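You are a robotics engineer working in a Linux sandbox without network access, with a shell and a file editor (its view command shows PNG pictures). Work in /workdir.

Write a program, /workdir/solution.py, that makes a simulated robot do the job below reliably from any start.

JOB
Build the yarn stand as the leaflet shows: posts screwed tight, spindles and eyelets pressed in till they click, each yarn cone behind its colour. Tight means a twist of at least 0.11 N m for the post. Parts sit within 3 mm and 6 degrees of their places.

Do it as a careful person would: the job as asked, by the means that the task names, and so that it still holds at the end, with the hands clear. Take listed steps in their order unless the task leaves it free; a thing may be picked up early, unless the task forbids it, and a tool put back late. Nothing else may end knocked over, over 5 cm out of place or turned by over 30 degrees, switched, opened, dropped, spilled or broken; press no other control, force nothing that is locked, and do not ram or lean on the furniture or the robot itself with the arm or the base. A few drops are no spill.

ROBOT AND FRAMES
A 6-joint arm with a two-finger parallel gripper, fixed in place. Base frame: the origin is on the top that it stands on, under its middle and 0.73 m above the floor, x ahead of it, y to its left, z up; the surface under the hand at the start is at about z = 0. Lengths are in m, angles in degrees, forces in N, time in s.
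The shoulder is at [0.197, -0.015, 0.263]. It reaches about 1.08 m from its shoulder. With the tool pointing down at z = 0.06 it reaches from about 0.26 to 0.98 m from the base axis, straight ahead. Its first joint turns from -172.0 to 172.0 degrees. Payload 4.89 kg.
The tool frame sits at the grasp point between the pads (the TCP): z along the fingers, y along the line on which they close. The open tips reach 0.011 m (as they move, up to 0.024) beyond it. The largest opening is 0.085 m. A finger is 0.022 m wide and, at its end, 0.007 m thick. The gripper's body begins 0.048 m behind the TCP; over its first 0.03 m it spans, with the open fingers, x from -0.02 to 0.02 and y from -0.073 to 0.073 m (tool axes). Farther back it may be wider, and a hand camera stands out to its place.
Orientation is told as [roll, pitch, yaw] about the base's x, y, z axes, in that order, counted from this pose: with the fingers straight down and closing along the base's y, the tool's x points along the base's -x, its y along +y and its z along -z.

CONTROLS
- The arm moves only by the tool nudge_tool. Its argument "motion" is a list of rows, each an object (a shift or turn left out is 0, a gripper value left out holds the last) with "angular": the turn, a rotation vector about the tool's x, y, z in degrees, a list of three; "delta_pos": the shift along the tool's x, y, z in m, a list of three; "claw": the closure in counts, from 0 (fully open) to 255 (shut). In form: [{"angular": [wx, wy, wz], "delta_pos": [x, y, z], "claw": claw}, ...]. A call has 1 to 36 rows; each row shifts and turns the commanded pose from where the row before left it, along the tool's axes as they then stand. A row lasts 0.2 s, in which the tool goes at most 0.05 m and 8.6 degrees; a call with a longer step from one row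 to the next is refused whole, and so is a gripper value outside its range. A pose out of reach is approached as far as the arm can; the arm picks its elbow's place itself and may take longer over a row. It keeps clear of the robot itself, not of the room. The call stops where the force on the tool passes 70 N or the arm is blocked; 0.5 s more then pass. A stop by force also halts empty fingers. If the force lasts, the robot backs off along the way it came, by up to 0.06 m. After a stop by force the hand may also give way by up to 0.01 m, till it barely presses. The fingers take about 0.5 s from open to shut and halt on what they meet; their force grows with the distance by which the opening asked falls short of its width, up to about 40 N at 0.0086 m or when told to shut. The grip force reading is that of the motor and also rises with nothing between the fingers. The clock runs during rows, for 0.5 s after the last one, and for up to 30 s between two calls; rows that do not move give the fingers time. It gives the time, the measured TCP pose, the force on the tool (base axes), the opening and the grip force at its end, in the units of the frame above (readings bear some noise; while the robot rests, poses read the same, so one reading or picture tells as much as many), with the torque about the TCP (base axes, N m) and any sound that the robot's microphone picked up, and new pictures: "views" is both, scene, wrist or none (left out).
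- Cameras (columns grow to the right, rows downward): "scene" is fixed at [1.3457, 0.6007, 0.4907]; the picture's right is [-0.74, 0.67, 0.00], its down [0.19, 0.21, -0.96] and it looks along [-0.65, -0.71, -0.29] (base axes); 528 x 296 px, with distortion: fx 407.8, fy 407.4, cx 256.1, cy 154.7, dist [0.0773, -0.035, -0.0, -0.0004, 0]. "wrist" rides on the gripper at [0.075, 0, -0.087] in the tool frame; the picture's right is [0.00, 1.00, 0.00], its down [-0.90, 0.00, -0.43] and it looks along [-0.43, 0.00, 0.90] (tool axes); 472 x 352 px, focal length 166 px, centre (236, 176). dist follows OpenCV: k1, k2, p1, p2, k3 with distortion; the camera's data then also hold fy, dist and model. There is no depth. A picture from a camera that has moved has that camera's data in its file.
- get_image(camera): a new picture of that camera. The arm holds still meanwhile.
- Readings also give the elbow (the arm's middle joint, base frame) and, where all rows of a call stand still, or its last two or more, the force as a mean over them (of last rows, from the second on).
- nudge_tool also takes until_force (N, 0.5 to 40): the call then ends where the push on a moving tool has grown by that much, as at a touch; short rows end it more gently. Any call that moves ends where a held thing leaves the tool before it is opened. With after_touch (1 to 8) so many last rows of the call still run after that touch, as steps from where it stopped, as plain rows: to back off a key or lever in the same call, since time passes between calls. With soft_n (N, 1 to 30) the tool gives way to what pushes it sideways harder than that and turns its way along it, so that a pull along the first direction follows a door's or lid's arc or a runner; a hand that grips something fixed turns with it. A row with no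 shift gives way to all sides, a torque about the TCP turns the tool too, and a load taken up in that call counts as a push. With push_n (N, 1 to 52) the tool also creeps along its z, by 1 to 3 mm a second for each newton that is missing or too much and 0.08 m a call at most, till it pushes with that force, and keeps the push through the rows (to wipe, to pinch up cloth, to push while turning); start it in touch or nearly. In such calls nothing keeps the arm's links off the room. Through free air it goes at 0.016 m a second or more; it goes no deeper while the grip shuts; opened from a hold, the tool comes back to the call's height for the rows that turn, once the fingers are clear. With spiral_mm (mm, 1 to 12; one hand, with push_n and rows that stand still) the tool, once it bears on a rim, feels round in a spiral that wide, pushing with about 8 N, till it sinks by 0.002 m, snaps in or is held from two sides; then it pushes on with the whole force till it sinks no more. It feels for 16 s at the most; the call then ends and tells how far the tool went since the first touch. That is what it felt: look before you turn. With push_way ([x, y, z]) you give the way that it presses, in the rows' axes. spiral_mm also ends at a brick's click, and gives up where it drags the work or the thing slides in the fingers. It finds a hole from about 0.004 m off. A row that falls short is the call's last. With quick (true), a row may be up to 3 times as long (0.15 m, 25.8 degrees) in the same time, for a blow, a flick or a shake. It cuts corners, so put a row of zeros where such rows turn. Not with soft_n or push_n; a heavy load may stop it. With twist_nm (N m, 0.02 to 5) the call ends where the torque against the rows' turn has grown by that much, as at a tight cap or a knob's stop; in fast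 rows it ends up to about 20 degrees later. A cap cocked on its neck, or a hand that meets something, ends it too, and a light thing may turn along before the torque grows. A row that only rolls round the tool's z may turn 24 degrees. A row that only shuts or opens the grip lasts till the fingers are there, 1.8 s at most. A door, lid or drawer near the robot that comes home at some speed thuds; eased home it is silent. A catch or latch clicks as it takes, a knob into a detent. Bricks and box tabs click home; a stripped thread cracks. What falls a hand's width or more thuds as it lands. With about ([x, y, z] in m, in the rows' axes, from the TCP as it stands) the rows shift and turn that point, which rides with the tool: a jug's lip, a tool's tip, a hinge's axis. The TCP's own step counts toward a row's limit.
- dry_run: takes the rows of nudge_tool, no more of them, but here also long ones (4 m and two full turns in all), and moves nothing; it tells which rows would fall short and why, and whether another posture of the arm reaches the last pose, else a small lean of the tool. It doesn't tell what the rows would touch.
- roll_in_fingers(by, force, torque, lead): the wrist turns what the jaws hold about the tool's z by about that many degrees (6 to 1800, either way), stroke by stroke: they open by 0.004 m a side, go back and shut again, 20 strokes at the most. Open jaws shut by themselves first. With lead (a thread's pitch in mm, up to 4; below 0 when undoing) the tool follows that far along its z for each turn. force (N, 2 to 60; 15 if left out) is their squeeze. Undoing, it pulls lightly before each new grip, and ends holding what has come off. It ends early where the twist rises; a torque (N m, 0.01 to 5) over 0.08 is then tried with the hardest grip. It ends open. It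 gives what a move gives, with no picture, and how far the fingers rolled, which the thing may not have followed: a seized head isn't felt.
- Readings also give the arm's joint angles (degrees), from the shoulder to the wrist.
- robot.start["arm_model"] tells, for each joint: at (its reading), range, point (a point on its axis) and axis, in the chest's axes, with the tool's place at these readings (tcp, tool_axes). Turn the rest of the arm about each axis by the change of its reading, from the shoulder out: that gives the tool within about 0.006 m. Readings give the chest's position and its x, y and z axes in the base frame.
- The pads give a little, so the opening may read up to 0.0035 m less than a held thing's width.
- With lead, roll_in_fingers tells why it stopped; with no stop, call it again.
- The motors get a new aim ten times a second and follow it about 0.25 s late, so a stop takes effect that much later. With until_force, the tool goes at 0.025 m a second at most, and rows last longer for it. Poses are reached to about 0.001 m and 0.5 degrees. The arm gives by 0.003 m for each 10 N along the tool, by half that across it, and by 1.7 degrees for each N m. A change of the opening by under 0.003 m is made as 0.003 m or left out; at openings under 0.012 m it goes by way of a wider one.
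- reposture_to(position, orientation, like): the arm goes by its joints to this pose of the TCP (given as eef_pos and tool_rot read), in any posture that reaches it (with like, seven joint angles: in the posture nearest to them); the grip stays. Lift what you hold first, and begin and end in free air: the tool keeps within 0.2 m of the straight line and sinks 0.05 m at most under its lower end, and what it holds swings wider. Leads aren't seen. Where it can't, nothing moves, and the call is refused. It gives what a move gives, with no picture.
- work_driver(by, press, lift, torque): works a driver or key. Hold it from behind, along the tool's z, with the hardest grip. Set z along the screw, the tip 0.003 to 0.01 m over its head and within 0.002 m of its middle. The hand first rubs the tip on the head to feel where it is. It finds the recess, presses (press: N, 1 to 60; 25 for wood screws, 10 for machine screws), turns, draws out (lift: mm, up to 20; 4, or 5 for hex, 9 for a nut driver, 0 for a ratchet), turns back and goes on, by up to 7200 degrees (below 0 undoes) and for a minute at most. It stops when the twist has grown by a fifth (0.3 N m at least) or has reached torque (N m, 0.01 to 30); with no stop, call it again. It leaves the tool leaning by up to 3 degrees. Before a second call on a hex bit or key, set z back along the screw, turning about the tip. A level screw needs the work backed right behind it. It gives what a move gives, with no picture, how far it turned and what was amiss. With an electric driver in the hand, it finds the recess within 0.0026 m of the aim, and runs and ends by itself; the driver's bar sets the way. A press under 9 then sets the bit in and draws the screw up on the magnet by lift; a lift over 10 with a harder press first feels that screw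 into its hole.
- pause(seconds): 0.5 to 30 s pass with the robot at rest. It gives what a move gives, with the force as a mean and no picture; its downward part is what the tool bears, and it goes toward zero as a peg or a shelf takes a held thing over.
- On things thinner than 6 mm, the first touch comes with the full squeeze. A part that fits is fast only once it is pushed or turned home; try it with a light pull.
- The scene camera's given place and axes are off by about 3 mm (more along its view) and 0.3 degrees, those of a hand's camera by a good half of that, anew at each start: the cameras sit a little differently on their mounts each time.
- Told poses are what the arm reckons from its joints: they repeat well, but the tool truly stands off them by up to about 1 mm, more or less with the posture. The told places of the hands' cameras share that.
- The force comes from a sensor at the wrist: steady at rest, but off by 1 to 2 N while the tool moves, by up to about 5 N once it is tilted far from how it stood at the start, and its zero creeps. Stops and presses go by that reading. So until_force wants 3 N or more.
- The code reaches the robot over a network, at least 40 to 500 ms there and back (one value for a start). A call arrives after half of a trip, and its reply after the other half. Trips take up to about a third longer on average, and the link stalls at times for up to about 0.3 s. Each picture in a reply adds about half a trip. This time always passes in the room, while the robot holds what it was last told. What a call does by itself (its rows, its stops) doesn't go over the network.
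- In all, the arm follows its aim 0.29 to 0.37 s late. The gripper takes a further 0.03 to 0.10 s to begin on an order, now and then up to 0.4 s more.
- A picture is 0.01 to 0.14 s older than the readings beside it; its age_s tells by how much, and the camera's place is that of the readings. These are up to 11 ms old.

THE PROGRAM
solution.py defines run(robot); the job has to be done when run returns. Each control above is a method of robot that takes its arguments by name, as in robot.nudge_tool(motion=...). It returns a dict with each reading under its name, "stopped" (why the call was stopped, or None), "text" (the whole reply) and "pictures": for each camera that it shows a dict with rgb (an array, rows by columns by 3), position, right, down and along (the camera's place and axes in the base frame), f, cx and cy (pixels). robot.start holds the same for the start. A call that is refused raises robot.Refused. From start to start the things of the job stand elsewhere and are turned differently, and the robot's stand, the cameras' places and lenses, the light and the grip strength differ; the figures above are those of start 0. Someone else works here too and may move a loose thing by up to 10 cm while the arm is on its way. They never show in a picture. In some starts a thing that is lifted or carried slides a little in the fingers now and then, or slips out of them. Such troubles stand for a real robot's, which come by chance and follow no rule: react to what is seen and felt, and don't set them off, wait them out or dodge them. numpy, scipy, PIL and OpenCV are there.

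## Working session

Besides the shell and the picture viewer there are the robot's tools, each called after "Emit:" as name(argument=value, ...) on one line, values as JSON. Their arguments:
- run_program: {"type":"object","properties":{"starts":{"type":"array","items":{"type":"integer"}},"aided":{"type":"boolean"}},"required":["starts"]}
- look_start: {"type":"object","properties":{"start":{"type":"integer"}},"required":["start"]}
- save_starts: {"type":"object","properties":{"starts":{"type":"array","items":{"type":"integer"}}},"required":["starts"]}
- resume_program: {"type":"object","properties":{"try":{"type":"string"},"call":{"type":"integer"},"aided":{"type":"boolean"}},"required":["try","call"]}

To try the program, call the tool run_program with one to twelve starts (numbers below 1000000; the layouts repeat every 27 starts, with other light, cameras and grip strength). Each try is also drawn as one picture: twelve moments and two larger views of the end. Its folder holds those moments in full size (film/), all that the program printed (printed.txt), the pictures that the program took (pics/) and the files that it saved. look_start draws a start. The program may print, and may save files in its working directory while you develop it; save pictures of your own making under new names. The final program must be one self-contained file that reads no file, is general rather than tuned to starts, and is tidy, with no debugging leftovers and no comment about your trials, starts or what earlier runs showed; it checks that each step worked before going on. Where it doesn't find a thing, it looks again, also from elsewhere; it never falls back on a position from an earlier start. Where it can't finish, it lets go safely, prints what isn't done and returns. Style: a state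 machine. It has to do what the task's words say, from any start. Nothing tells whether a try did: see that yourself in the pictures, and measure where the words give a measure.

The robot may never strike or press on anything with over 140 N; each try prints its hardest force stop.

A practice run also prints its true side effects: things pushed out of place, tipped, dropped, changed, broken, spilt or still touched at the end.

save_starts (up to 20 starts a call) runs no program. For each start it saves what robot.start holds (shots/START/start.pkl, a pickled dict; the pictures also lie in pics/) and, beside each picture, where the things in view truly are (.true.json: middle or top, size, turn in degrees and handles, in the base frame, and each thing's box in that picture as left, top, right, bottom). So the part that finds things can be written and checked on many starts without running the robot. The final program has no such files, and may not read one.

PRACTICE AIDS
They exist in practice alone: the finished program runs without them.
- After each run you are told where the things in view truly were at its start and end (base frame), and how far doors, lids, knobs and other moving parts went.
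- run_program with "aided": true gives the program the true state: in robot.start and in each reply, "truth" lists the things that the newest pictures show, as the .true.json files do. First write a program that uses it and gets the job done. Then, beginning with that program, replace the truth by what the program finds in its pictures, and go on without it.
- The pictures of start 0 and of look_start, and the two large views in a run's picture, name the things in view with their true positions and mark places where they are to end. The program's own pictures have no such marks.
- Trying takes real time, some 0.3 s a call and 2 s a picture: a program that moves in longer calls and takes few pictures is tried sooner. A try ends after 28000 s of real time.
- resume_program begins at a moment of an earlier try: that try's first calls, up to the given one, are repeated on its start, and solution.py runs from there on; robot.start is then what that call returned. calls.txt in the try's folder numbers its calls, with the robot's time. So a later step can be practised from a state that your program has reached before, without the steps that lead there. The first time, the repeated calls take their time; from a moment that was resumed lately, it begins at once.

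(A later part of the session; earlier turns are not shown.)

```bash
cd /workdir && ls dev dev/src runs | head -150 && cat dev/build.py && wc -l dev/src/*.py && cat dev/src/z_debug.py
```

```text
dev:
base.py
build.py
cal0.npy
cal0.py
cals.pkl
dropdata.py
e1.py
e10.py
e2.py
e3.py
e4.py
e5.py
e6.py
e7.py
e8.py
e9.py
exdata.py
geo.py
kitframe.py
lg.sh
lib.py
m0.png
m1.png
m2.png
mont.py
pole.py
room.py
room2.py
show.py
spgt.pkl
src
src_015
src_016
src_017
src_018
src_019
sub.py
t_bar.py
t_barside.py
t_base.py
t_cal.py
t_close.py
t_col.py
t_cov.py
t_dropview.py
t_err.py
t_eye.py
t_face.py
t_face2.py
t_face3.py
t_face4.py
t_far.py
t_find.py
t_first.py
t_flip.py
t_fplan.py
t_ins.py
t_mask.py
t_mat.py
t_misc.py
t_misc2.py
t_plan.py
t_refit.py
t_shape.py
t_shove.py
t_sp.py
t_sp2.py
t_sp3.py
t_ver.py
t_ver2.py
t_w13.py
t_wide.py
truths.txt
v.png
v2.png
view.py

dev/src:
a_geometry.py
b_shapes.py
c_vision.py
d_search.py
d_strays.py
e_arm.py
f_plan.py
g_bench.py
h_job.py
z_debug.py

runs:
002_start1
004_start0
005_start0
006_start0
007_start0
008_start0
009_start0
010_start0
011_start0
012_start0
013_start1
013_start17
013_start18
013_start20
013_start4
013_start5
013_start6
013_start9
014_start1
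014_start17
014_start6
014_start9
015_start0
015_start11
015_start12
015_start13
015_start17
015_start20
015_start25
015_start3
015_start4
015_start5
015_start7
015_start9
016_start0
016_start10
016_start14
016_start17
016_start2
016_start20
016_start21
016_start23
016_start25
016_start4
016_start6
016_start9
017_start1
017_start10
017_start12
017_start14
017_start15
017_start17
017_start19
017_start2
017_start21
017_start23
017_start6
017_start8
018_start0
import glob,sys
def source(final=False):
    text=''.join(open(f).read() for f in sorted(glob.glob('/workdir/dev/src/*.py')))
    if final: text=''.join(l for l in text.splitlines(True) if not l.rstrip().endswith('# DBG'))
    return text.rstrip()+'\n'
if __name__=='__main__':
    open('/workdir/solution.py','w').write(source('--final' in sys.argv))
   131 dev/src/a_geometry.py
   188 dev/src/b_shapes.py
   279 dev/src/c_vision.py
   186 dev/src/d_search.py
   177 dev/src/d_strays.py
   171 dev/src/e_arm.py
   464 dev/src/f_plan.py
   335 dev/src/g_bench.py
   682 dev/src/h_job.py
    56 dev/src/z_debug.py
  2669 total
# DBG
# DBG
np.set_printoptions(precision=2, suppress=True, linewidth=200)  # DBG
NOTES = []  # DBG
def note(arm, label, view, shape, pose, quality, prior=None):  # DBG
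    if pose is None: return print('  ', label, 'nothing')  # DBG
    d = (prior or pose).step_to(pose) * [1000, 1000, 1000, 57.3, 57.3, 57.3]  # DBG
    true = [np.array(t['centre']) for t in view.truth or [] if t['name'].endswith(shape.name)]  # DBG
    mid = pose(Z * shape.height / 2 * (1 if isinstance(shape, Round) else -1))  # DBG
    err = min(((mid - t) * 1000 for t in true), key=np.linalg.norm, default='')  # DBG
    print(f'   #{view.number} {label} {shape.name} q {quality:.2f}', d, 'err' * len(true[:1]), err)  # DBG
    NOTES.append((view.number, label, shape.name, pose.p, pose.R, quality, view.opening, Pose().step_to(arm.camera.error), (prior or pose).p, (prior or pose).R, view.truth))  # DBG
def save_notes(job):  # DBG
    pickle.dump({'notes': NOTES, 'gains': job.arm.camera.gains}, open('notes.pkl', 'wb'))  # DBG
IDS = {0: (0.127, -0.63, 0.324), 1: (0.543, 0.191, 0.29), 2: (0.445, -0.239, 0.345), 3: (0.483, 0.06, 0.322), 4: (0.425, -0.238, 0.3), 5: (0.222, -0.5, 0.264), 6: (0.429, -0.406, 0.34), 7: (0.534, -0.055, 0.315), 8: (0.295, -0.538, 0.26), 9: (0.513, -0.251, 0.317), 10: (0.168, -0.516, 0.328), 11: (0.516, -0.32, 0.337), 12: (0.13, -0.527, 0.294), 13: (0.588, 0.057, 0.311), 14: (0.485, -0.202, 0.304), 15: (0.554, -0.264, 0.35), 16: (0.448, 0.056, 0.335), 17: (0.438, -0.082, 0.318), 18: (0.443, -0.461, 0.297), 19: (0.235, -0.484, 0.325), 20: (0.512, -0.333, 0.292), 21: (0.43, -0.105, 0.276), 22: (0.253, -0.53, 0.309), 23: (0.511, -0.335, 0.352), 24: (0.574, -0.036, 0.333), 25: (0.49, -0.085, 0.32), 26: (0.32, -0.289, 0.312)}  # DBG
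MODES = {**{s: 'pbue' for s in (0, 1, 4, 17)}, **{s: 'pBe' for s in (9, 22, 23)}, **{s: 'psHCbE' for s in (3, 5, 13, 16, 24)}}  # DBG
def mode(job):  # DBG
    p = np.array(job.arm.robot.start['eef_pos']); s = min(IDS, key=lambda k: np.linalg.norm(p - IDS[k]))  # DBG
    return MODES.get(s, '') if np.linalg.norm(p - IDS[s]) < 0.002 else ''  # DBG
RNG = np.random.default_rng(int(__import__('time').time() * 1e6) % 2 ** 31)  # DBG
LETTER = {POST: 'p', SPINDLE: 's', HOLDER: 'h', CONE: 'c', BAR: 'b', EYELET: 'e'}  # DBG
def debug_steps(job):  # DBG
    m = mode(job)  # DBG
    return [s for s in job.steps if not m or LETTER[s.shape] in m.lower()]  # DBG
FLUNG = []  # DBG
def debug_state(job, state):  # DBG
    arm, bench, thing = job.arm, job.bench, job.thing  # DBG
    if state is State.CARRY and LETTER[thing.shape].upper() in mode(job) and FLUNG.count(job.step) < (3 if thing.shape is BAR else 1):  # DBG
        FLUNG.append(job.step); seat = bench.base @ job.step.seat  # DBG
        spin = plan_placing(seat, thing.shape, job.grip, job.grasp.opening, job.obstacles_at_seat(), arm.roll) or Pose()  # DBG
        route = plan_route(arm.aim, within_reach((seat @ spin @ job.grip.inverse()).shifted(0.11 * Z)), job.load(), bench.obstacles(thing))  # DBG
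        n = int(RNG.integers(6, 12) + 3 * (thing.shape is BAR))  # DBG
        if route:  # DBG
            rows = rows_through([arm.aim] + route[:n])  # DBG
            rows[-2]['claw'] = arm.claw(job.grasp.width + 0.012)  # DBG
            arm.read(arm.robot.nudge_tool(motion=rows)); arm.aim = arm.pose  # DBG
            arm.grip(job.grasp.width + 0.012); arm.rest()  # DBG
            print('   FLUNG after', n, 'of', len(route), 'at', (arm.pose @ job.grip).p * 1000)  # DBG
            arm.lost_hold = True; job.require_hold()  # DBG
    return state  # DBG
UP = []  # DBG
def debug_upturned(bench):  # DBG
    if 'u' in mode(bench) and not UP:  # DBG
        UP.append(1); return True  # DBG
def debug_skip(job):  # DBG
    if job.step.attempts < ATTEMPTS: return False  # DBG
    bad = job.steps[0]; job.steps = [s for s in job.steps if s is not bad]  # DBG
    print('   SKIPPED', bad)  # DBG
    gone = {POST: (BAR, EYELET), BAR: (EYELET,)}.get(bad.shape, ())  # DBG
    same = {SPINDLE: (HOLDER, CONE), HOLDER: (CONE,)}.get(bad.shape, ())  # DBG
    job.steps = [s for s in job.steps if s.shape not in gone and not (s.shape in same and s.place == bad.place)]  # DBG
    return True  # DBG
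import builtins  # DBG
def print(*a, **k):  # DBG
    with open('log.txt', 'a') as f: builtins.print(*a, **k, file=f)  # DBG
    if str(a[0] if a else '').startswith(('The yarn', 'Stopped', '   SKIP')): builtins.print(*a)  # DBG
```

```bash
cd /workdir && python dev/build.py && cat dev/src/h_job.py | head -360
```

```text
# ---------------------------------------------------------------- the job

ATTEMPTS = 14               # for each step
TIGHT = 0.16                # N m; safely over the 0.11 that a post needs
HARDEST_PRESS = 52
CLICKING = (SPINDLE, EYELET)
# Where to try for a hole, from its measured middle.
PROBES = [np.zeros(3)] * 2 + [turn(Z, start + a) @ (radius * X)
                              for radius, start in ((0.0011, 0), (0.0019, 30), (0.0022, 0), (0.0032, 30))
                              for a in (0, 180, 60, 240, 120, 300)]


class State(Enum):
    SURVEY = auto()
    NEXT_STEP = auto()
    FIND = auto()
    SHOVE = auto()
    TAKE = auto()
    SET_DOWN = auto()
    LAY_OUT = auto()
    TURN_OVER = auto()
    CARRY = auto()
    INSERT = auto()
    SCREW = auto()
    PRESS = auto()
    LOWER = auto()
    CHECK = auto()
    TAMP = auto()
    RETRY = auto()
    FINISH = auto()
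    DONE = auto()


AFTER_ERROR = {State.SURVEY: State.FINISH, State.RETRY: State.FINISH, State.FINISH: State.DONE}


class Trouble(Exception):
    """A step went wrong, and has to be begun again."""


@dataclass(eq=False)
class Step:
    shape: object
    place: float                # along the base
    colour: str = ''
    attempts: int = 0
    fastened: bool = False
    thing: Thing = None         # the part, once it has been seen at its place

    def __str__(self):
        where = f'{self.place * 1000:+.0f} mm from the middle of the base'
        return f'{self.colour} {self.shape.name} at {where}'.strip()

    @property
    def seat(self):
        return Pose((self.place, 0, HANDLING[self.shape].seat))


class Job:
    def __init__(self, robot):
        self.arm = Arm(robot)
        self.bench = Bench(self.arm)
        self.steps = None           # what is left to do
        self.thing = None           # the part that the first of them is about
        self.grasp = None           # how it is taken
        self.push = None            # or else how it is shoved
        self.grip = None            # its pose in the tool's frame while it is held, as last measured
        self.first_grip = None      # the same as it was taken, or after it last slid
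        self.held_opening = 0
        self.spin = Pose()          # its turn about its own axis at its seat
        self.lost = None            # where it was when it got lost
        self.trouble, self.doubts = '', []

    def run(self):
        state = State.SURVEY
        while state is not State.DONE:
            print(f'{self.arm.time:6.1f} {state.name}', self.step if state is State.FIND else '')  # DBG
            try:
                state = debug_state(self, state)  # DBG
                state = getattr(self, state.name.lower())()
            except Trouble as trouble:
                print('   TROUBLE', trouble)  # DBG
                self.trouble = str(trouble)
                state = State.RETRY
            except (self.arm.robot.Refused, ValueError, IndexError, cv2.error) as error:
                print('   ERROR', __import__('traceback').format_exc())  # DBG
                self.trouble = f'a move or a measurement failed ({error})'
                state = AFTER_ERROR.get(state, State.RETRY)
            save_notes(self)  # DBG

    @property
    def step(self):
        return self.steps[0]

    @property
    def how(self):
        return HANDLING[self.step.shape]

    # -------------------------------------------------- finding and taking a part

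    def survey(self):
        if not any(self.bench.survey() for _ in range(3)):
            self.trouble = 'the base and its colour labels were not found'
            return State.FINISH
        outer_first = sorted(CONE_PLACES, key=lambda u: -abs(u))
        self.steps = [Step(POST, u) for u in POST_PLACES]
        self.steps += [Step(shape, u) for shape in (SPINDLE, HOLDER) for u in outer_first]
        # The cones come up twice: they are looked over before the bar shuts them in.
        self.steps += 2 * [Step(CONE, u, colour) for u, colour in zip(CONE_PLACES, self.bench.labels)]
        self.steps += [Step(BAR, 0)] + [Step(EYELET, u) for u in CONE_PLACES]
        self.steps = debug_steps(self)  # DBG
        return State.NEXT_STEP

    def next_step(self):
        if not self.steps:
            return State.FINISH
        self.thing, self.step.thing = self.step.thing, None
        if self.thing is None:
            return State.FIND
        self.thing.pose, self.thing.built_in = self.bench.pose_of(self.thing), False
        self.bench.look_at(self.thing.middle, 0.17)
        return State.CHECK

    def find(self):
        """Picks a part for this step and measures it from close above."""
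        step, lost, self.lost = self.step, self.lost is not None, None
        for thing in self.bench.prospects(step.shape, step.colour, self.thing, lost):
            if self.hemmed_in(thing):
                if self.postpone():
                    return State.NEXT_STEP
                self.thing, self.push = thing, plan_shove(thing, self.bench.obstacles(thing), self.arm.roll)
                if self.push:
                    return State.SHOVE
            if self.close_in(thing):
                self.thing = thing
                return State.TAKE
        if self.postpone():
            return State.NEXT_STEP
        step.attempts += 3
        raise Trouble(f'no {step.colour or "loose"} {step.shape.name} was found within reach')

    def hemmed_in(self, thing):
        """Tells whether a part that is in no rack lacks room for the hand, or is too far off."""
        if thing.quality < LIKELY or self.bench.is_racked(thing):
            return False
        if thing.misses > 1 or not self.choose_grasp(thing, 0.025):
            return True
        room = room_for(self.grasp.pose, Load(self.grasp.opening), self.bench.obstacles(thing))
        return room < (0.004 if thing.shape is EYELET else 0.001)

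    def postpone(self):
        """Puts a cone off till after the other loose ones, which may be in its way. Tells whether it could."""
        others = {step for step in self.steps if step.shape is CONE and step.thing is None} - {self.step}
        if self.step.shape is not CONE or not others or self.step.attempts > 3:
            return False
        self.step.attempts += 1
        self.steps.insert(max(map(self.steps.index, others)), self.steps.pop(0))
        return True

    def shove(self):
        """Pushes a part that can't be taken where it is into the open, to be found anew."""
        arm, (_, tool, shift) = self.arm, self.push
        back = -0.04 * tool.axis
        print('   shove', tool.p, tool.axis, shift)  # DBG
        if self.bench.travel(tool.shifted(back), Load(0), 0):
            if arm.feel(-back, 5) and distance_between(arm.pose, tool) > 0.005:
                self.bench.barred.append(tool)
            else:
                arm.feel(shift, 6)
            print('   shoved', (arm.pose.p - tool.p) * 1000, arm.force)  # DBG
            arm.move(within_reach(arm.aim.shifted(back - 0.004 * unit(shift))), stride=0.015)
        self.lost = self.thing.middle
        raise Trouble(f'the {self.thing.shape.name} is hemmed in')

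    def hover(self, thing, gap):
        """The pose on the way into the grasp with the fingertips that far from the part."""
        grasp = self.grasp
        return within_reach(backed_off(grasp.pose, grasp.opening, thing.shape, grasp.part, gap))

    def choose_grasp(self, thing, gap):
        """Plans how to take a part. Tells whether there is a way that the arm can follow."""
        obstacles = self.bench.obstacles(thing)
        for _ in range(10):
            grasp = plan_grasp(thing, obstacles, self.arm.roll)
            if grasp is None:
                break
            self.grasp = grasp
            print('   grasp value %.4f tilt %.0f op %.3f roll %.0f span %.3f' % (grasp.value, angle(grasp.pose.axis, -Z), grasp.opening, *posture(grasp.pose)[1:]))  # DBG
            if self.bench.can_travel(self.hover(thing, gap), grasp.pose, Load(grasp.opening)):
                return True
            obstacles.barred.append(grasp.pose)
        return False

    def close_in(self, thing):
        """Brings the open hand over a part, following it if it has moved. Tells whether it is there."""
        arm, bench = self.arm, self.bench
        gap = 0.2 if thing.shape is BAR else 0.025
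        for _ in range(7):
            if not self.choose_grasp(thing, gap):
                return False
            if not bench.travel(self.hover(thing, gap), Load(self.grasp.opening), self.grasp.opening):
                continue
            view, before = arm.look(), thing.pose
            if not bench.refit(thing, view):
                if not bench.look_again(thing, view):
                    bench.things.remove(thing)
                    return False
            elif gap < 0.1 and np.linalg.norm(thing.pose.p - before.p) < 0.006 \
                    and angle(thing.pose.axis, before.axis) < 8:
                self.follow_part(thing)
                return True
            else:
                gap = 0.025
        return False

    def follow_part(self, thing):
        """Keeps the grasp as it is, at the part's newly measured pose."""
        old, new = self.grasp.part, thing.pose
        if thing.shape is BAR:
            new = min((new @ spin for spin in spins(BAR)), key=lambda pose: angle(pose.R[:, 0], old.R[:, 0]))
        else:
            new = Pose(new.p, swing(old.axis, new.axis) @ old.R)
        self.grasp.part = thing.pose = new

    def seize(self):
        """Puts the fingers round the part and closes them."""
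        arm, bench, thing, grasp = self.arm, self.bench, self.thing, self.grasp
        arm.move(self.hover(thing, 0.006))
        if arm.feel(grasp.pose.p - arm.aim.p, 7):
            clear = arm.pose.shifted((tip_reach(grasp.width) - tip_reach(grasp.opening) + 0.001) * Z)
            if np.linalg.norm(clear.p - grasp.pose.p) > np.clip(0.16 * thing.shape.height, 0.0035, 0.006):
                bench.barred.append(arm.pose)
                thing.misses += 1
                raise Trouble('the fingers met something on their way down')
            arm.move(clear)
        for _ in range(2):
            if bench.refit(thing, arm.look()):
                self.follow_part(thing)
            miss = (arm.pose.p - grasp.pose.p) * [1, 1, 0]
            print('   grasp miss', (arm.pose.p - grasp.pose.p) * 1000)  # DBG
            if np.linalg.norm(miss) < 0.0012:
                break
            arm.move(arm.aim.shifted(-miss), until_force=7)
        arm.grip(max(grasp.width - self.how.squeeze, 0))
        arm.rest()
        if has_fallen(thing.pose) and arm.opening > self.how.squeeze:
            arm.grip(arm.opening - self.how.squeeze - 0.001)
            arm.rest()
        print('   gripped %.4f of %.4f %.1f' % (arm.opening, grasp.width, arm.squeeze), arm.force, arm.torque)  # DBG
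        if abs(arm.opening - grasp.width) > max(0.0045, 0.17 * grasp.width):
            arm.grip(grasp.opening)
            arm.move(self.hover(thing, 0.025), stride=0.015)
            self.lost = thing.middle
            raise Trouble(f'the fingers did not close on the {thing.shape.name}')
        self.grip = self.first_grip = centred(arm.pose.inverse() @ thing.pose, grasp.pinch)
        self.held_opening = arm.opening

    def take(self):
        """Takes the part and lifts it a little."""
        arm, thing = self.arm, self.thing
        self.seize()
        lift = min(max(RACK_TOP + 0.008 - thing.pose(thing.shape.skin)[:, 2].min(), 0.016), 0.022)
        arm.move(arm.aim.shifted(lift * Z), stride=0.008)
        self.require_hold()
        if thing.shape is BAR and self.step.attempts < ATTEMPTS - 4 and self.bench.is_upturned(thing):
            return State.LAY_OUT
        if has_fallen(thing.pose) and (self.how.standing or not self.grasp.can_stand):
            return State.SET_DOWN
        return State.CARRY

    # -------------------------------------------------- bringing it to its place

    def require_hold(self):
        if self.arm.lost_hold or self.arm.opening < self.held_opening - 0.0035:
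            self.thing.pose, self.grip = self.arm.pose @ self.grip, None
            self.lost = self.thing.middle
            raise Trouble(f'the {self.thing.shape.name} slipped out of the fingers')

    def load(self):
        return Load(self.arm.opening, self.thing.shape, self.grip)

    def bring(self, goal):
        """Travels to the goal with the part in the hand. Tells whether it got there."""
        arrived = self.bench.travel(within_reach(goal), self.load(), but=[self.thing])
        self.require_hold()
        return arrived

    def measure_grip(self):
        """Measures the part in the fingers. Gives the picture."""
        self.require_hold()
        view, thing = self.arm.look(), self.thing
        grip, quality, moved = fit_in_hand(view, thing.shape, self.first_grip, self.grasp.pinch)
        note(self.arm, 'hand', view, thing.shape, view.tool @ grip, quality, view.tool @ self.first_grip)  # DBG
        if quality > 0.3:
            self.grip = grip
        if quality > PLAUSIBLE and moved:
            self.first_grip = grip
        thing.pose = view.tool @ self.grip
        return view

    def put_down(self, pose):
        """Sets the held part down at a pose and lets go of it."""
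        if self.bring((pose @ self.grip.inverse()).shifted(0.022 * Z)):
            self.measure_grip()
            self.arm.move((pose @ self.grip.inverse()).shifted(0.016 * Z), until_force=4)
            self.arm.feel(-0.024 * Z, 4, stride=0.002)
            self.require_hold()
            self.let_go()

    def set_down(self):
        """Stands a fallen part up on a free spot, or lays it down first, to take it anew."""
        bench, thing = self.bench, self.thing
        obstacles = bench.obstacles(thing)
        for _ in range(6):
            pose = plan_setting_down(thing, self.grip, self.grasp.opening, obstacles, self.arm.roll)
            if pose is None:
                break
            tool = pose @ self.grip.inverse()
            if bench.can_travel(tool.shifted(0.022 * Z), tool, self.load(), [thing]):
                self.put_down(pose)
            if self.grip is None:
                if not bench.examine(thing):
                    self.lost = thing.middle
                    raise Trouble(f'the {thing.shape.name} did not stay where it was put')
                self.step.attempts += 1
                return State.FIND
            obstacles.barred.append(tool)
        raise Trouble(f'there is no room to stand the {thing.shape.name} up')

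    def lay_out(self):
        """Lays the bar that is face down on the bare table, where it can be turned over."""
        bench, bar = self.bench, self.thing
        obstacles = bench.obstacles(bar)
        for _ in range(4):
            plan = plan_laying_out(self.grip, self.grasp.opening, obstacles, self.arm.roll)
            if plan is None:
                break
            held, pose = plan
            if self.arm.can_follow([pose @ tool for tool in RAISING + LAYING]):
                self.put_down(held)
            if self.grip is None:
                self.grasp = Grasp(pose, RAISING[0], self.how.width, self.how.width + 0.02)
                self.follow_part(bar)
                return State.TURN_OVER
            obstacles.barred.append(pose @ RAISING[0])
        raise Trouble('there is no room to turn the guide bar over')

    def turn_over(self):
        """Raises the bar by one end till it hangs, and lays it down on its other face."""
        arm, bar, grasp = self.arm, self.thing, self.grasp
        if self.bench.refit(bar, arm.look()):
            self.follow_part(bar)
        if not self.bench.travel(self.hover(bar, 0.025), Load(grasp.opening), grasp.opening):
            raise Trouble('the end of the guide bar is out of reach')
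        self.seize()
        arm.follow([grasp.part @ tool for tool in RAISING[1:]])
        self.require_hold()
        print('   raised', arm.force, arm.torque, arm.opening, arm.look().number)  # DBG
```

```bash
cd /workdir && cat dev/src/h_job.py | tail -n +361
```

```text
        arm.feel(-0.012 * Z, 4, stride=0.002)
        frame = grasp.part.shifted((arm.aim.p - grasp.part(RAISING[-1].p)) * Z)
        print('   foot', (frame.p - grasp.part.p) * 1000, arm.force)  # DBG
        for first in range(0, len(LAYING), 3):
            arm.follow([frame @ tool for tool in LAYING[first:first + 3]])
            self.require_hold()
            print('   laying', arm.force, arm.torque, arm.opening)  # DBG
            frame = frame.shifted(GIVE * max(arm.force[2] - 6, 0) * Z)
        arm.feel(-0.045 * Z, 5, stride=0.003)
        print('   laid', arm.force, arm.torque, arm.opening, arm.pose.p * 1000, arm.look().number)  # DBG
        self.grip = arm.pose.inverse() @ grasp.part
        self.let_go()
        bar.shades = ()
        self.step.attempts += 1
        return State.FIND

    def look_while_holding(self):
        """Measures the part in the fingers and the place that it goes to, in one picture."""
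        bench, view = self.bench, self.measure_grip()
        if not bench.refit_base(view):
            bench.spot_base(view)
        if self.step.shape is EYELET:
            bench.refit_built_in(bench.bar(), view)

    def seat(self):
        """Where the part of this step belongs."""
        seat = self.bench.base @ self.step.seat
        if self.step.shape is EYELET:
            holes = self.bench.pose_of(self.bench.bar())([(u, 0, -EYELET_PIN) for u in CONE_PLACES])
            return Pose(min(holes, key=lambda hole: np.linalg.norm(hole - seat.p)), seat.R)
        return seat

    def tool_for(self, height, offset=0):
        """The tool's pose with the held part that high over its seat."""
        return (self.seat() @ self.spin @ self.grip.inverse()).shifted(height * Z + offset)

    def height(self):
        """How high the held part is over its seat."""
        return self.arm.pose(self.grip.p)[2] - self.seat().p[2]

    def obstacles_at_seat(self):
        """The obstacles other than this step's part and those that it sits on."""
        return self.bench.obstacles(self.thing, *(
            t for t in self.bench.things
            if t.built_in and t.shape is not BAR and abs(t.pose.p[0] - self.step.place) < 0.01))

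    def carry(self):
        """Brings the part over its seat, turned so that the hand has room there."""
        thing, refused = self.thing, []
        for _ in range(10):
            obstacles = self.obstacles_at_seat()
            obstacles.barred += refused
            spin = plan_placing(self.seat(), thing.shape, self.grip, self.grasp.opening, obstacles,
                                self.arm.roll)
            if spin is None:
                break
            self.spin = spin
            planned = self.tool_for(0)
            over = self.tool_for(max(self.how.entry + 0.035, 0.1))
            if not self.bench.can_travel(within_reach(over), planned, self.load(), [thing]):
                refused.append(planned)
            elif self.bring(over):
                self.look_while_holding()
                if distance_between(self.tool_for(0), planned) < 0.008:
                    return State.INSERT
        raise Trouble(f'the {thing.shape.name} could not be brought to its place')

    def line_up(self, offset):
        """Comes down to just over the rim, steering the part's foot by the measured pose."""
        arm, entry = self.arm, self.how.entry
        trim = np.zeros(3)
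        for gap in (0.008, 0.0055, 0.0035):
            arm.move(self.tool_for(entry + gap, offset + trim), stride=0.01)
            self.require_hold()
            miss = (self.seat().p + offset - arm.pose(self.grip.p)) * [1, 1, 0]
            print('   line up', miss[:2] * 1000, end='')  # DBG
            trim += np.clip(0.8 * miss, -0.001, 0.001)
        print()  # DBG

    def insert(self):
        """Sets the part into its hole or onto its pin, trying round about if it lands on the rim."""
        arm, how = self.arm, self.how
        arm.clicked = False
        for offset in PROBES:
            for _ in range(3):
                arm.move(self.tool_for(how.entry + 0.012), stride=0.02)
                before = self.tool_for(0)
                self.look_while_holding()
                if distance_between(self.tool_for(0), before) < 0.003:
                    break
            self.line_up(offset)
            for force in (4, 7):
                if self.height() > how.inside:
                    arm.feel(-(self.height() - how.inside + 0.007) * Z, force, stride=0.0015)
                    self.require_hold()
                    print('   probe', offset[:2] * 1000, 'height %.1f' % (self.height() * 1000), 'miss', (self.seat().p - arm.pose(self.grip.p))[:2] * 1000, arm.force)  # DBG
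            if self.height() < how.inside:
                shape = self.step.shape
                return State.SCREW if shape is POST else State.PRESS if shape in CLICKING else State.LOWER
            arm.move(arm.aim.shifted(0.006 * Z), stride=0.003)
        raise Trouble(f'the {self.thing.shape.name} does not go in')

    # -------------------------------------------------- fastening it

    def turn_post(self, degrees, rate, **options):
        """Turns the held post clockwise about its own axis, by rate degrees a row."""
        arm, count = self.arm, int(degrees / rate) + 1
        axis = Pose(arm.aim(self.grip.p) if rate < 8.6 else arm.aim.p)
        about = -Z if rate < 8.6 else arm.aim.axis
        poses = [axis @ Pose(R=turn(about, degrees * i / count)) @ axis.inverse() @ arm.aim
                 for i in range(1, count + 1)]
        before = arm.roll
        if arm.follow(poses, **options) and 'push_n' in options:
            arm.aim = arm.aim.shifted((arm.pose.p[2] - arm.aim.p[2] - GIVE * options['push_n']) * Z)
        print('   turned %.0f' % (arm.roll - before), 'z %.1f' % (self.height() * 1000), arm.force, arm.torque, (arm.stopped or '')[:40])  # DBG
        return arm.roll - before

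    def regrip_post(self, foot):
        """Opens, turns the hand upright and back as far as it goes, and takes the post again."""
        arm, how = self.arm, self.how
        self.grip = Pose((0, 0, how.tips + tip_reach(how.width)), DOWN)
        self.grasp = Grasp(Pose(foot), self.grip.inverse(), how.width, how.width + 0.02)
        centre = pointing(foot + self.grip.p[2] * Z, yaw_of(arm.aim))
        arm.grip(how.width + 0.012)
        poses = between(arm.aim, arm.aim.shifted(max(centre.p[2] - arm.aim.p[2], 0) * Z))
        poses += between(poses[-1], centre)
        back = ROLL_LIMIT - 3 + posture(centre)[1]
        count = int(back / 23) + 1
        poses += [centre @ Pose(R=turn(Z, -back * i / count)) for i in range(1, count + 1)]
        arm.follow(poses)
        arm.grip(0)
        arm.rest()
        self.held_opening = how.width
        self.require_hold()

    def screw(self):
        """Turns the post in, fast at first and slowly towards the end, till it resists enough."""
        arm, turned = self.arm, 0
        foot = self.seat().p if self.grip is None else arm.pose(self.grip.p)

        def foot_now():
            return np.r_[foot[:2], self.seat().p[2] + max(0.0037 - turned / 360 * 0.001, 0)]

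        if self.grip is None or angle(arm.aim.axis, -Z) > 15:
            self.regrip_post(foot_now())
        while turned < 2400 and not self.step.fastened:
            if ROLL_LIMIT - arm.roll < 60:
                self.regrip_post(foot_now())
            room = ROLL_LIMIT - 3 - arm.roll
            rate = 8 if turned == 0 else 22 if turned + 60 < 1280 else 6
            turned += max(self.turn_post(min(room, 35 * rate, 1280 - turned if rate == 22 else room), rate,
                                         push_n=4, twist_nm=0.1 if rate < 7 else 0.14), 10)
            self.require_hold()
            if arm.stopped:
                if ROLL_LIMIT - arm.roll < 45:
                    self.regrip_post(foot_now())
                self.step.fastened = self.tighten()
        print('   total turn %.0f' % turned)  # DBG
        return State.CHECK

    def tighten(self):
        """Turns on in small steps, reading the twist at rest. Tells whether the post is tight."""
        twists = []
        for _ in range(20):
            self.turn_post(2, 2.5)
            twists.append(self.arm.torque[2])
            if len(twists) >= 3 and (np.median(twists[-3:]) > TIGHT or min(twists[-2:]) > 1.3 * TIGHT):
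                return True
            if len(twists) >= 6 and max(twists[-3:]) < 0.06:
                break
        return False

    def push_home(self, hardest):
        """Pushes down harder and harder till something clicks or that force is reached; eases off."""
        arm = self.arm
        start, rest = arm.aim, arm.force[2]
        for depth in np.arange(0.004, 0.028, 0.0025):
            if arm.clicked or arm.stopped and depth > 0.005 or arm.force[2] - rest > hardest - 6:
                break
            arm.move(start.shifted(-depth * Z), stride=0.002)
            print('   press %.1f' % (depth * 1000), 'z %.1f' % ((arm.pose.p[2] - start.p[2]) * 1000), arm.force, arm.clicked)  # DBG
        arm.move(arm.aim.shifted(max(arm.force[2] - rest - 2, 0) * GIVE * Z), stride=0.004)

    def press(self):
        """Presses the held part in till it clicks."""
        if angle(self.arm.aim.axis, -Z) < 37:
            self.push_home(HARDEST_PRESS)
        self.step.fastened = self.arm.clicked
        return State.CHECK

    def lower(self):
        """Slides the part down its spindle or tenons till it sits."""
        arm = self.arm
        for force in (6, 9, 12, 12):
            if self.height() > 0.012:
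                arm.feel(-(self.height() - 0.004) * Z, force)
                self.require_hold()
            if self.height() <= 0.012:
                arm.feel(-(self.height() + 0.003) * Z, force, stride=0.002)
                self.require_hold()
            print('   lowered', 'height %.1f' % (self.height() * 1000), arm.force, arm.torque)  # DBG
            if self.height() < 0.002:
                break
        return State.CHECK

    def reach_top(self, opening):
        """Brings the fingertips just over the top of the part at its seat, or raises Trouble."""
        thing, tool = self.thing, None
        top = np.r_[self.seat().p[:2], thing.pose(thing.shape.skin)[:, 2].max()]
        for _ in range(3):
            tool = plan_touching(top, opening, self.obstacles_at_seat(), self.arm.roll)
            over = tool.shifted(max(top[2] + 0.012, self.seat().p[2] + self.how.entry + 0.012) * Z - top[2] * Z)
            if self.bench.travel(over, Load(opening), opening):
                return
        raise Trouble(f'the top of the {thing.shape.name} is out of reach')

    def tamp(self):
        """Presses a part that is not yet home with the fingertips."""
        arm, step = self.arm, self.step
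        self.reach_top(0.015 if step.shape is HOLDER else 0)
        over, arm.clicked = arm.aim, False
        arm.feel(-0.1 * Z, 5, stride=0.004)
        self.push_home(HARDEST_PRESS if step.shape in CLICKING else 16)
        arm.move(over.shifted(0.02 * Z), stride=0.02)
        if step.shape in CLICKING and not (step.fastened or arm.clicked) and step.attempts > 1:
            self.doubts.append(f'No click was heard from the {step}.')
        step.fastened = step.fastened or arm.clicked or step.attempts > 1
        arm.grip(0.05)
        return State.CHECK

    # -------------------------------------------------- checking, and what to do about trouble

    def let_go(self):
        """Opens the fingers and draws them back, clear of the part."""
        arm, thing, opening = self.arm, self.thing, self.grasp.opening
        thing.pose, self.grip = arm.pose @ self.grip, None
        arm.grip(opening)
        arm.move(within_reach(backed_off(arm.aim, opening, thing.shape, thing.pose, 0.025)), stride=0.015)

    def leave_part(self):
        """Lowers what the hand may still hold onto whatever is below, and lets go."""
        if self.grip is not None:
            self.arm.feel(-self.load().lowest(self.arm.aim) * Z, 4)
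            self.let_go()

    def check(self):
        """Lets go, and sees whether the part sits where it belongs."""
        arm, bench, thing, step = self.arm, self.bench, self.thing, self.step
        if self.grip is not None:
            self.let_go()
        views, home = [arm.look()], False
        for bearing in (None, 0, 180):
            if bearing is not None:
                heading = np.degrees(np.arctan2(bench.base.R[1, 1], bench.base.R[0, 1]))
                views.append(bench.look_at(thing.middle, 0.17, heading + bearing))
            bench.refit_base(views[-1])
            seat = self.seat() @ self.spin
            pose, quality = fit_on_seat(views, thing.shape, seat, self.how.entry, bench.parts(thing))
            note(self.arm, 'check', views[-1], thing.shape, pose, quality, seat)  # DBG
            home = quality > 0.36 and np.linalg.norm(pose.p - seat.p) < 0.0028
            if home:
                break
        if quality < 0.36:
            self.lost = thing.middle
            step.fastened = False
            raise Trouble(f'the {thing.shape.name} is not at its place')
        if home and (step.fastened or step.shape not in CLICKING + (POST,)):
            thing.pose, thing.built_in, step.thing = bench.base.inverse() @ seat, True, thing
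            self.steps.pop(0)
            return State.NEXT_STEP
        thing.pose, self.trouble = pose, f'the {thing.shape.name} does not go home'
        step.attempts += 1
        if step.attempts >= ATTEMPTS:
            return State.FINISH
        if step.shape is not POST:
            return State.TAMP
        step.fastened = False
        self.reach_top(0.04)
        return State.SCREW

    def retry(self):
        """Frees the hand after some trouble, and begins the step again."""
        arm, step, thing = self.arm, self.step, self.thing
        step.attempts += 1
        if self.grip is not None:
            arm.move(arm.aim.shifted(0.012 * Z), stride=0.004)
            for _ in range(3):
                if self.grip is not None:
                    self.put_down(self.grasp.part)
            self.leave_part()
        elif self.lost is None and thing in self.bench.things:
            arm.grip(self.grasp.opening)
            arm.move(within_reach(arm.aim.shifted(-0.04 * arm.aim.axis)), stride=0.015)
        if debug_skip(self): return State.NEXT_STEP  # DBG
        if step.attempts >= ATTEMPTS:
            return State.FINISH
        if self.lost is not None:
            if 'slipped' in self.trouble and np.linalg.norm((self.lost - self.seat().p)[:2]) < 0.015:
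                self.lost = None
                arm.grip(self.grasp.opening)
                arm.move(within_reach(backed_off(arm.aim, arm.opening, thing.shape, thing.pose, 0.025)))
                return State.CHECK
            self.bench.things.remove(thing)
        return State.FIND

    def finish(self):
        """Tells how far the job got, and moves the hand clear."""
        if self.steps == []:
            print('The yarn stand is built.')
        else:
            print(f'Stopped, because {self.trouble}. Not done:')
            for step in dict.fromkeys(s for s in self.steps if s.thing is None) if self.steps else ['everything']:
                print(f'  {step}')
        for doubt in self.doubts:
            print(doubt)
        self.leave_part()
        self.bench.look_from(pointing(self.arm.aim.p * [1, 1, 0] + 0.33 * Z, yaw_of(self.arm.aim)))
        return State.DONE


def run(robot):
    Job(robot).run()
```

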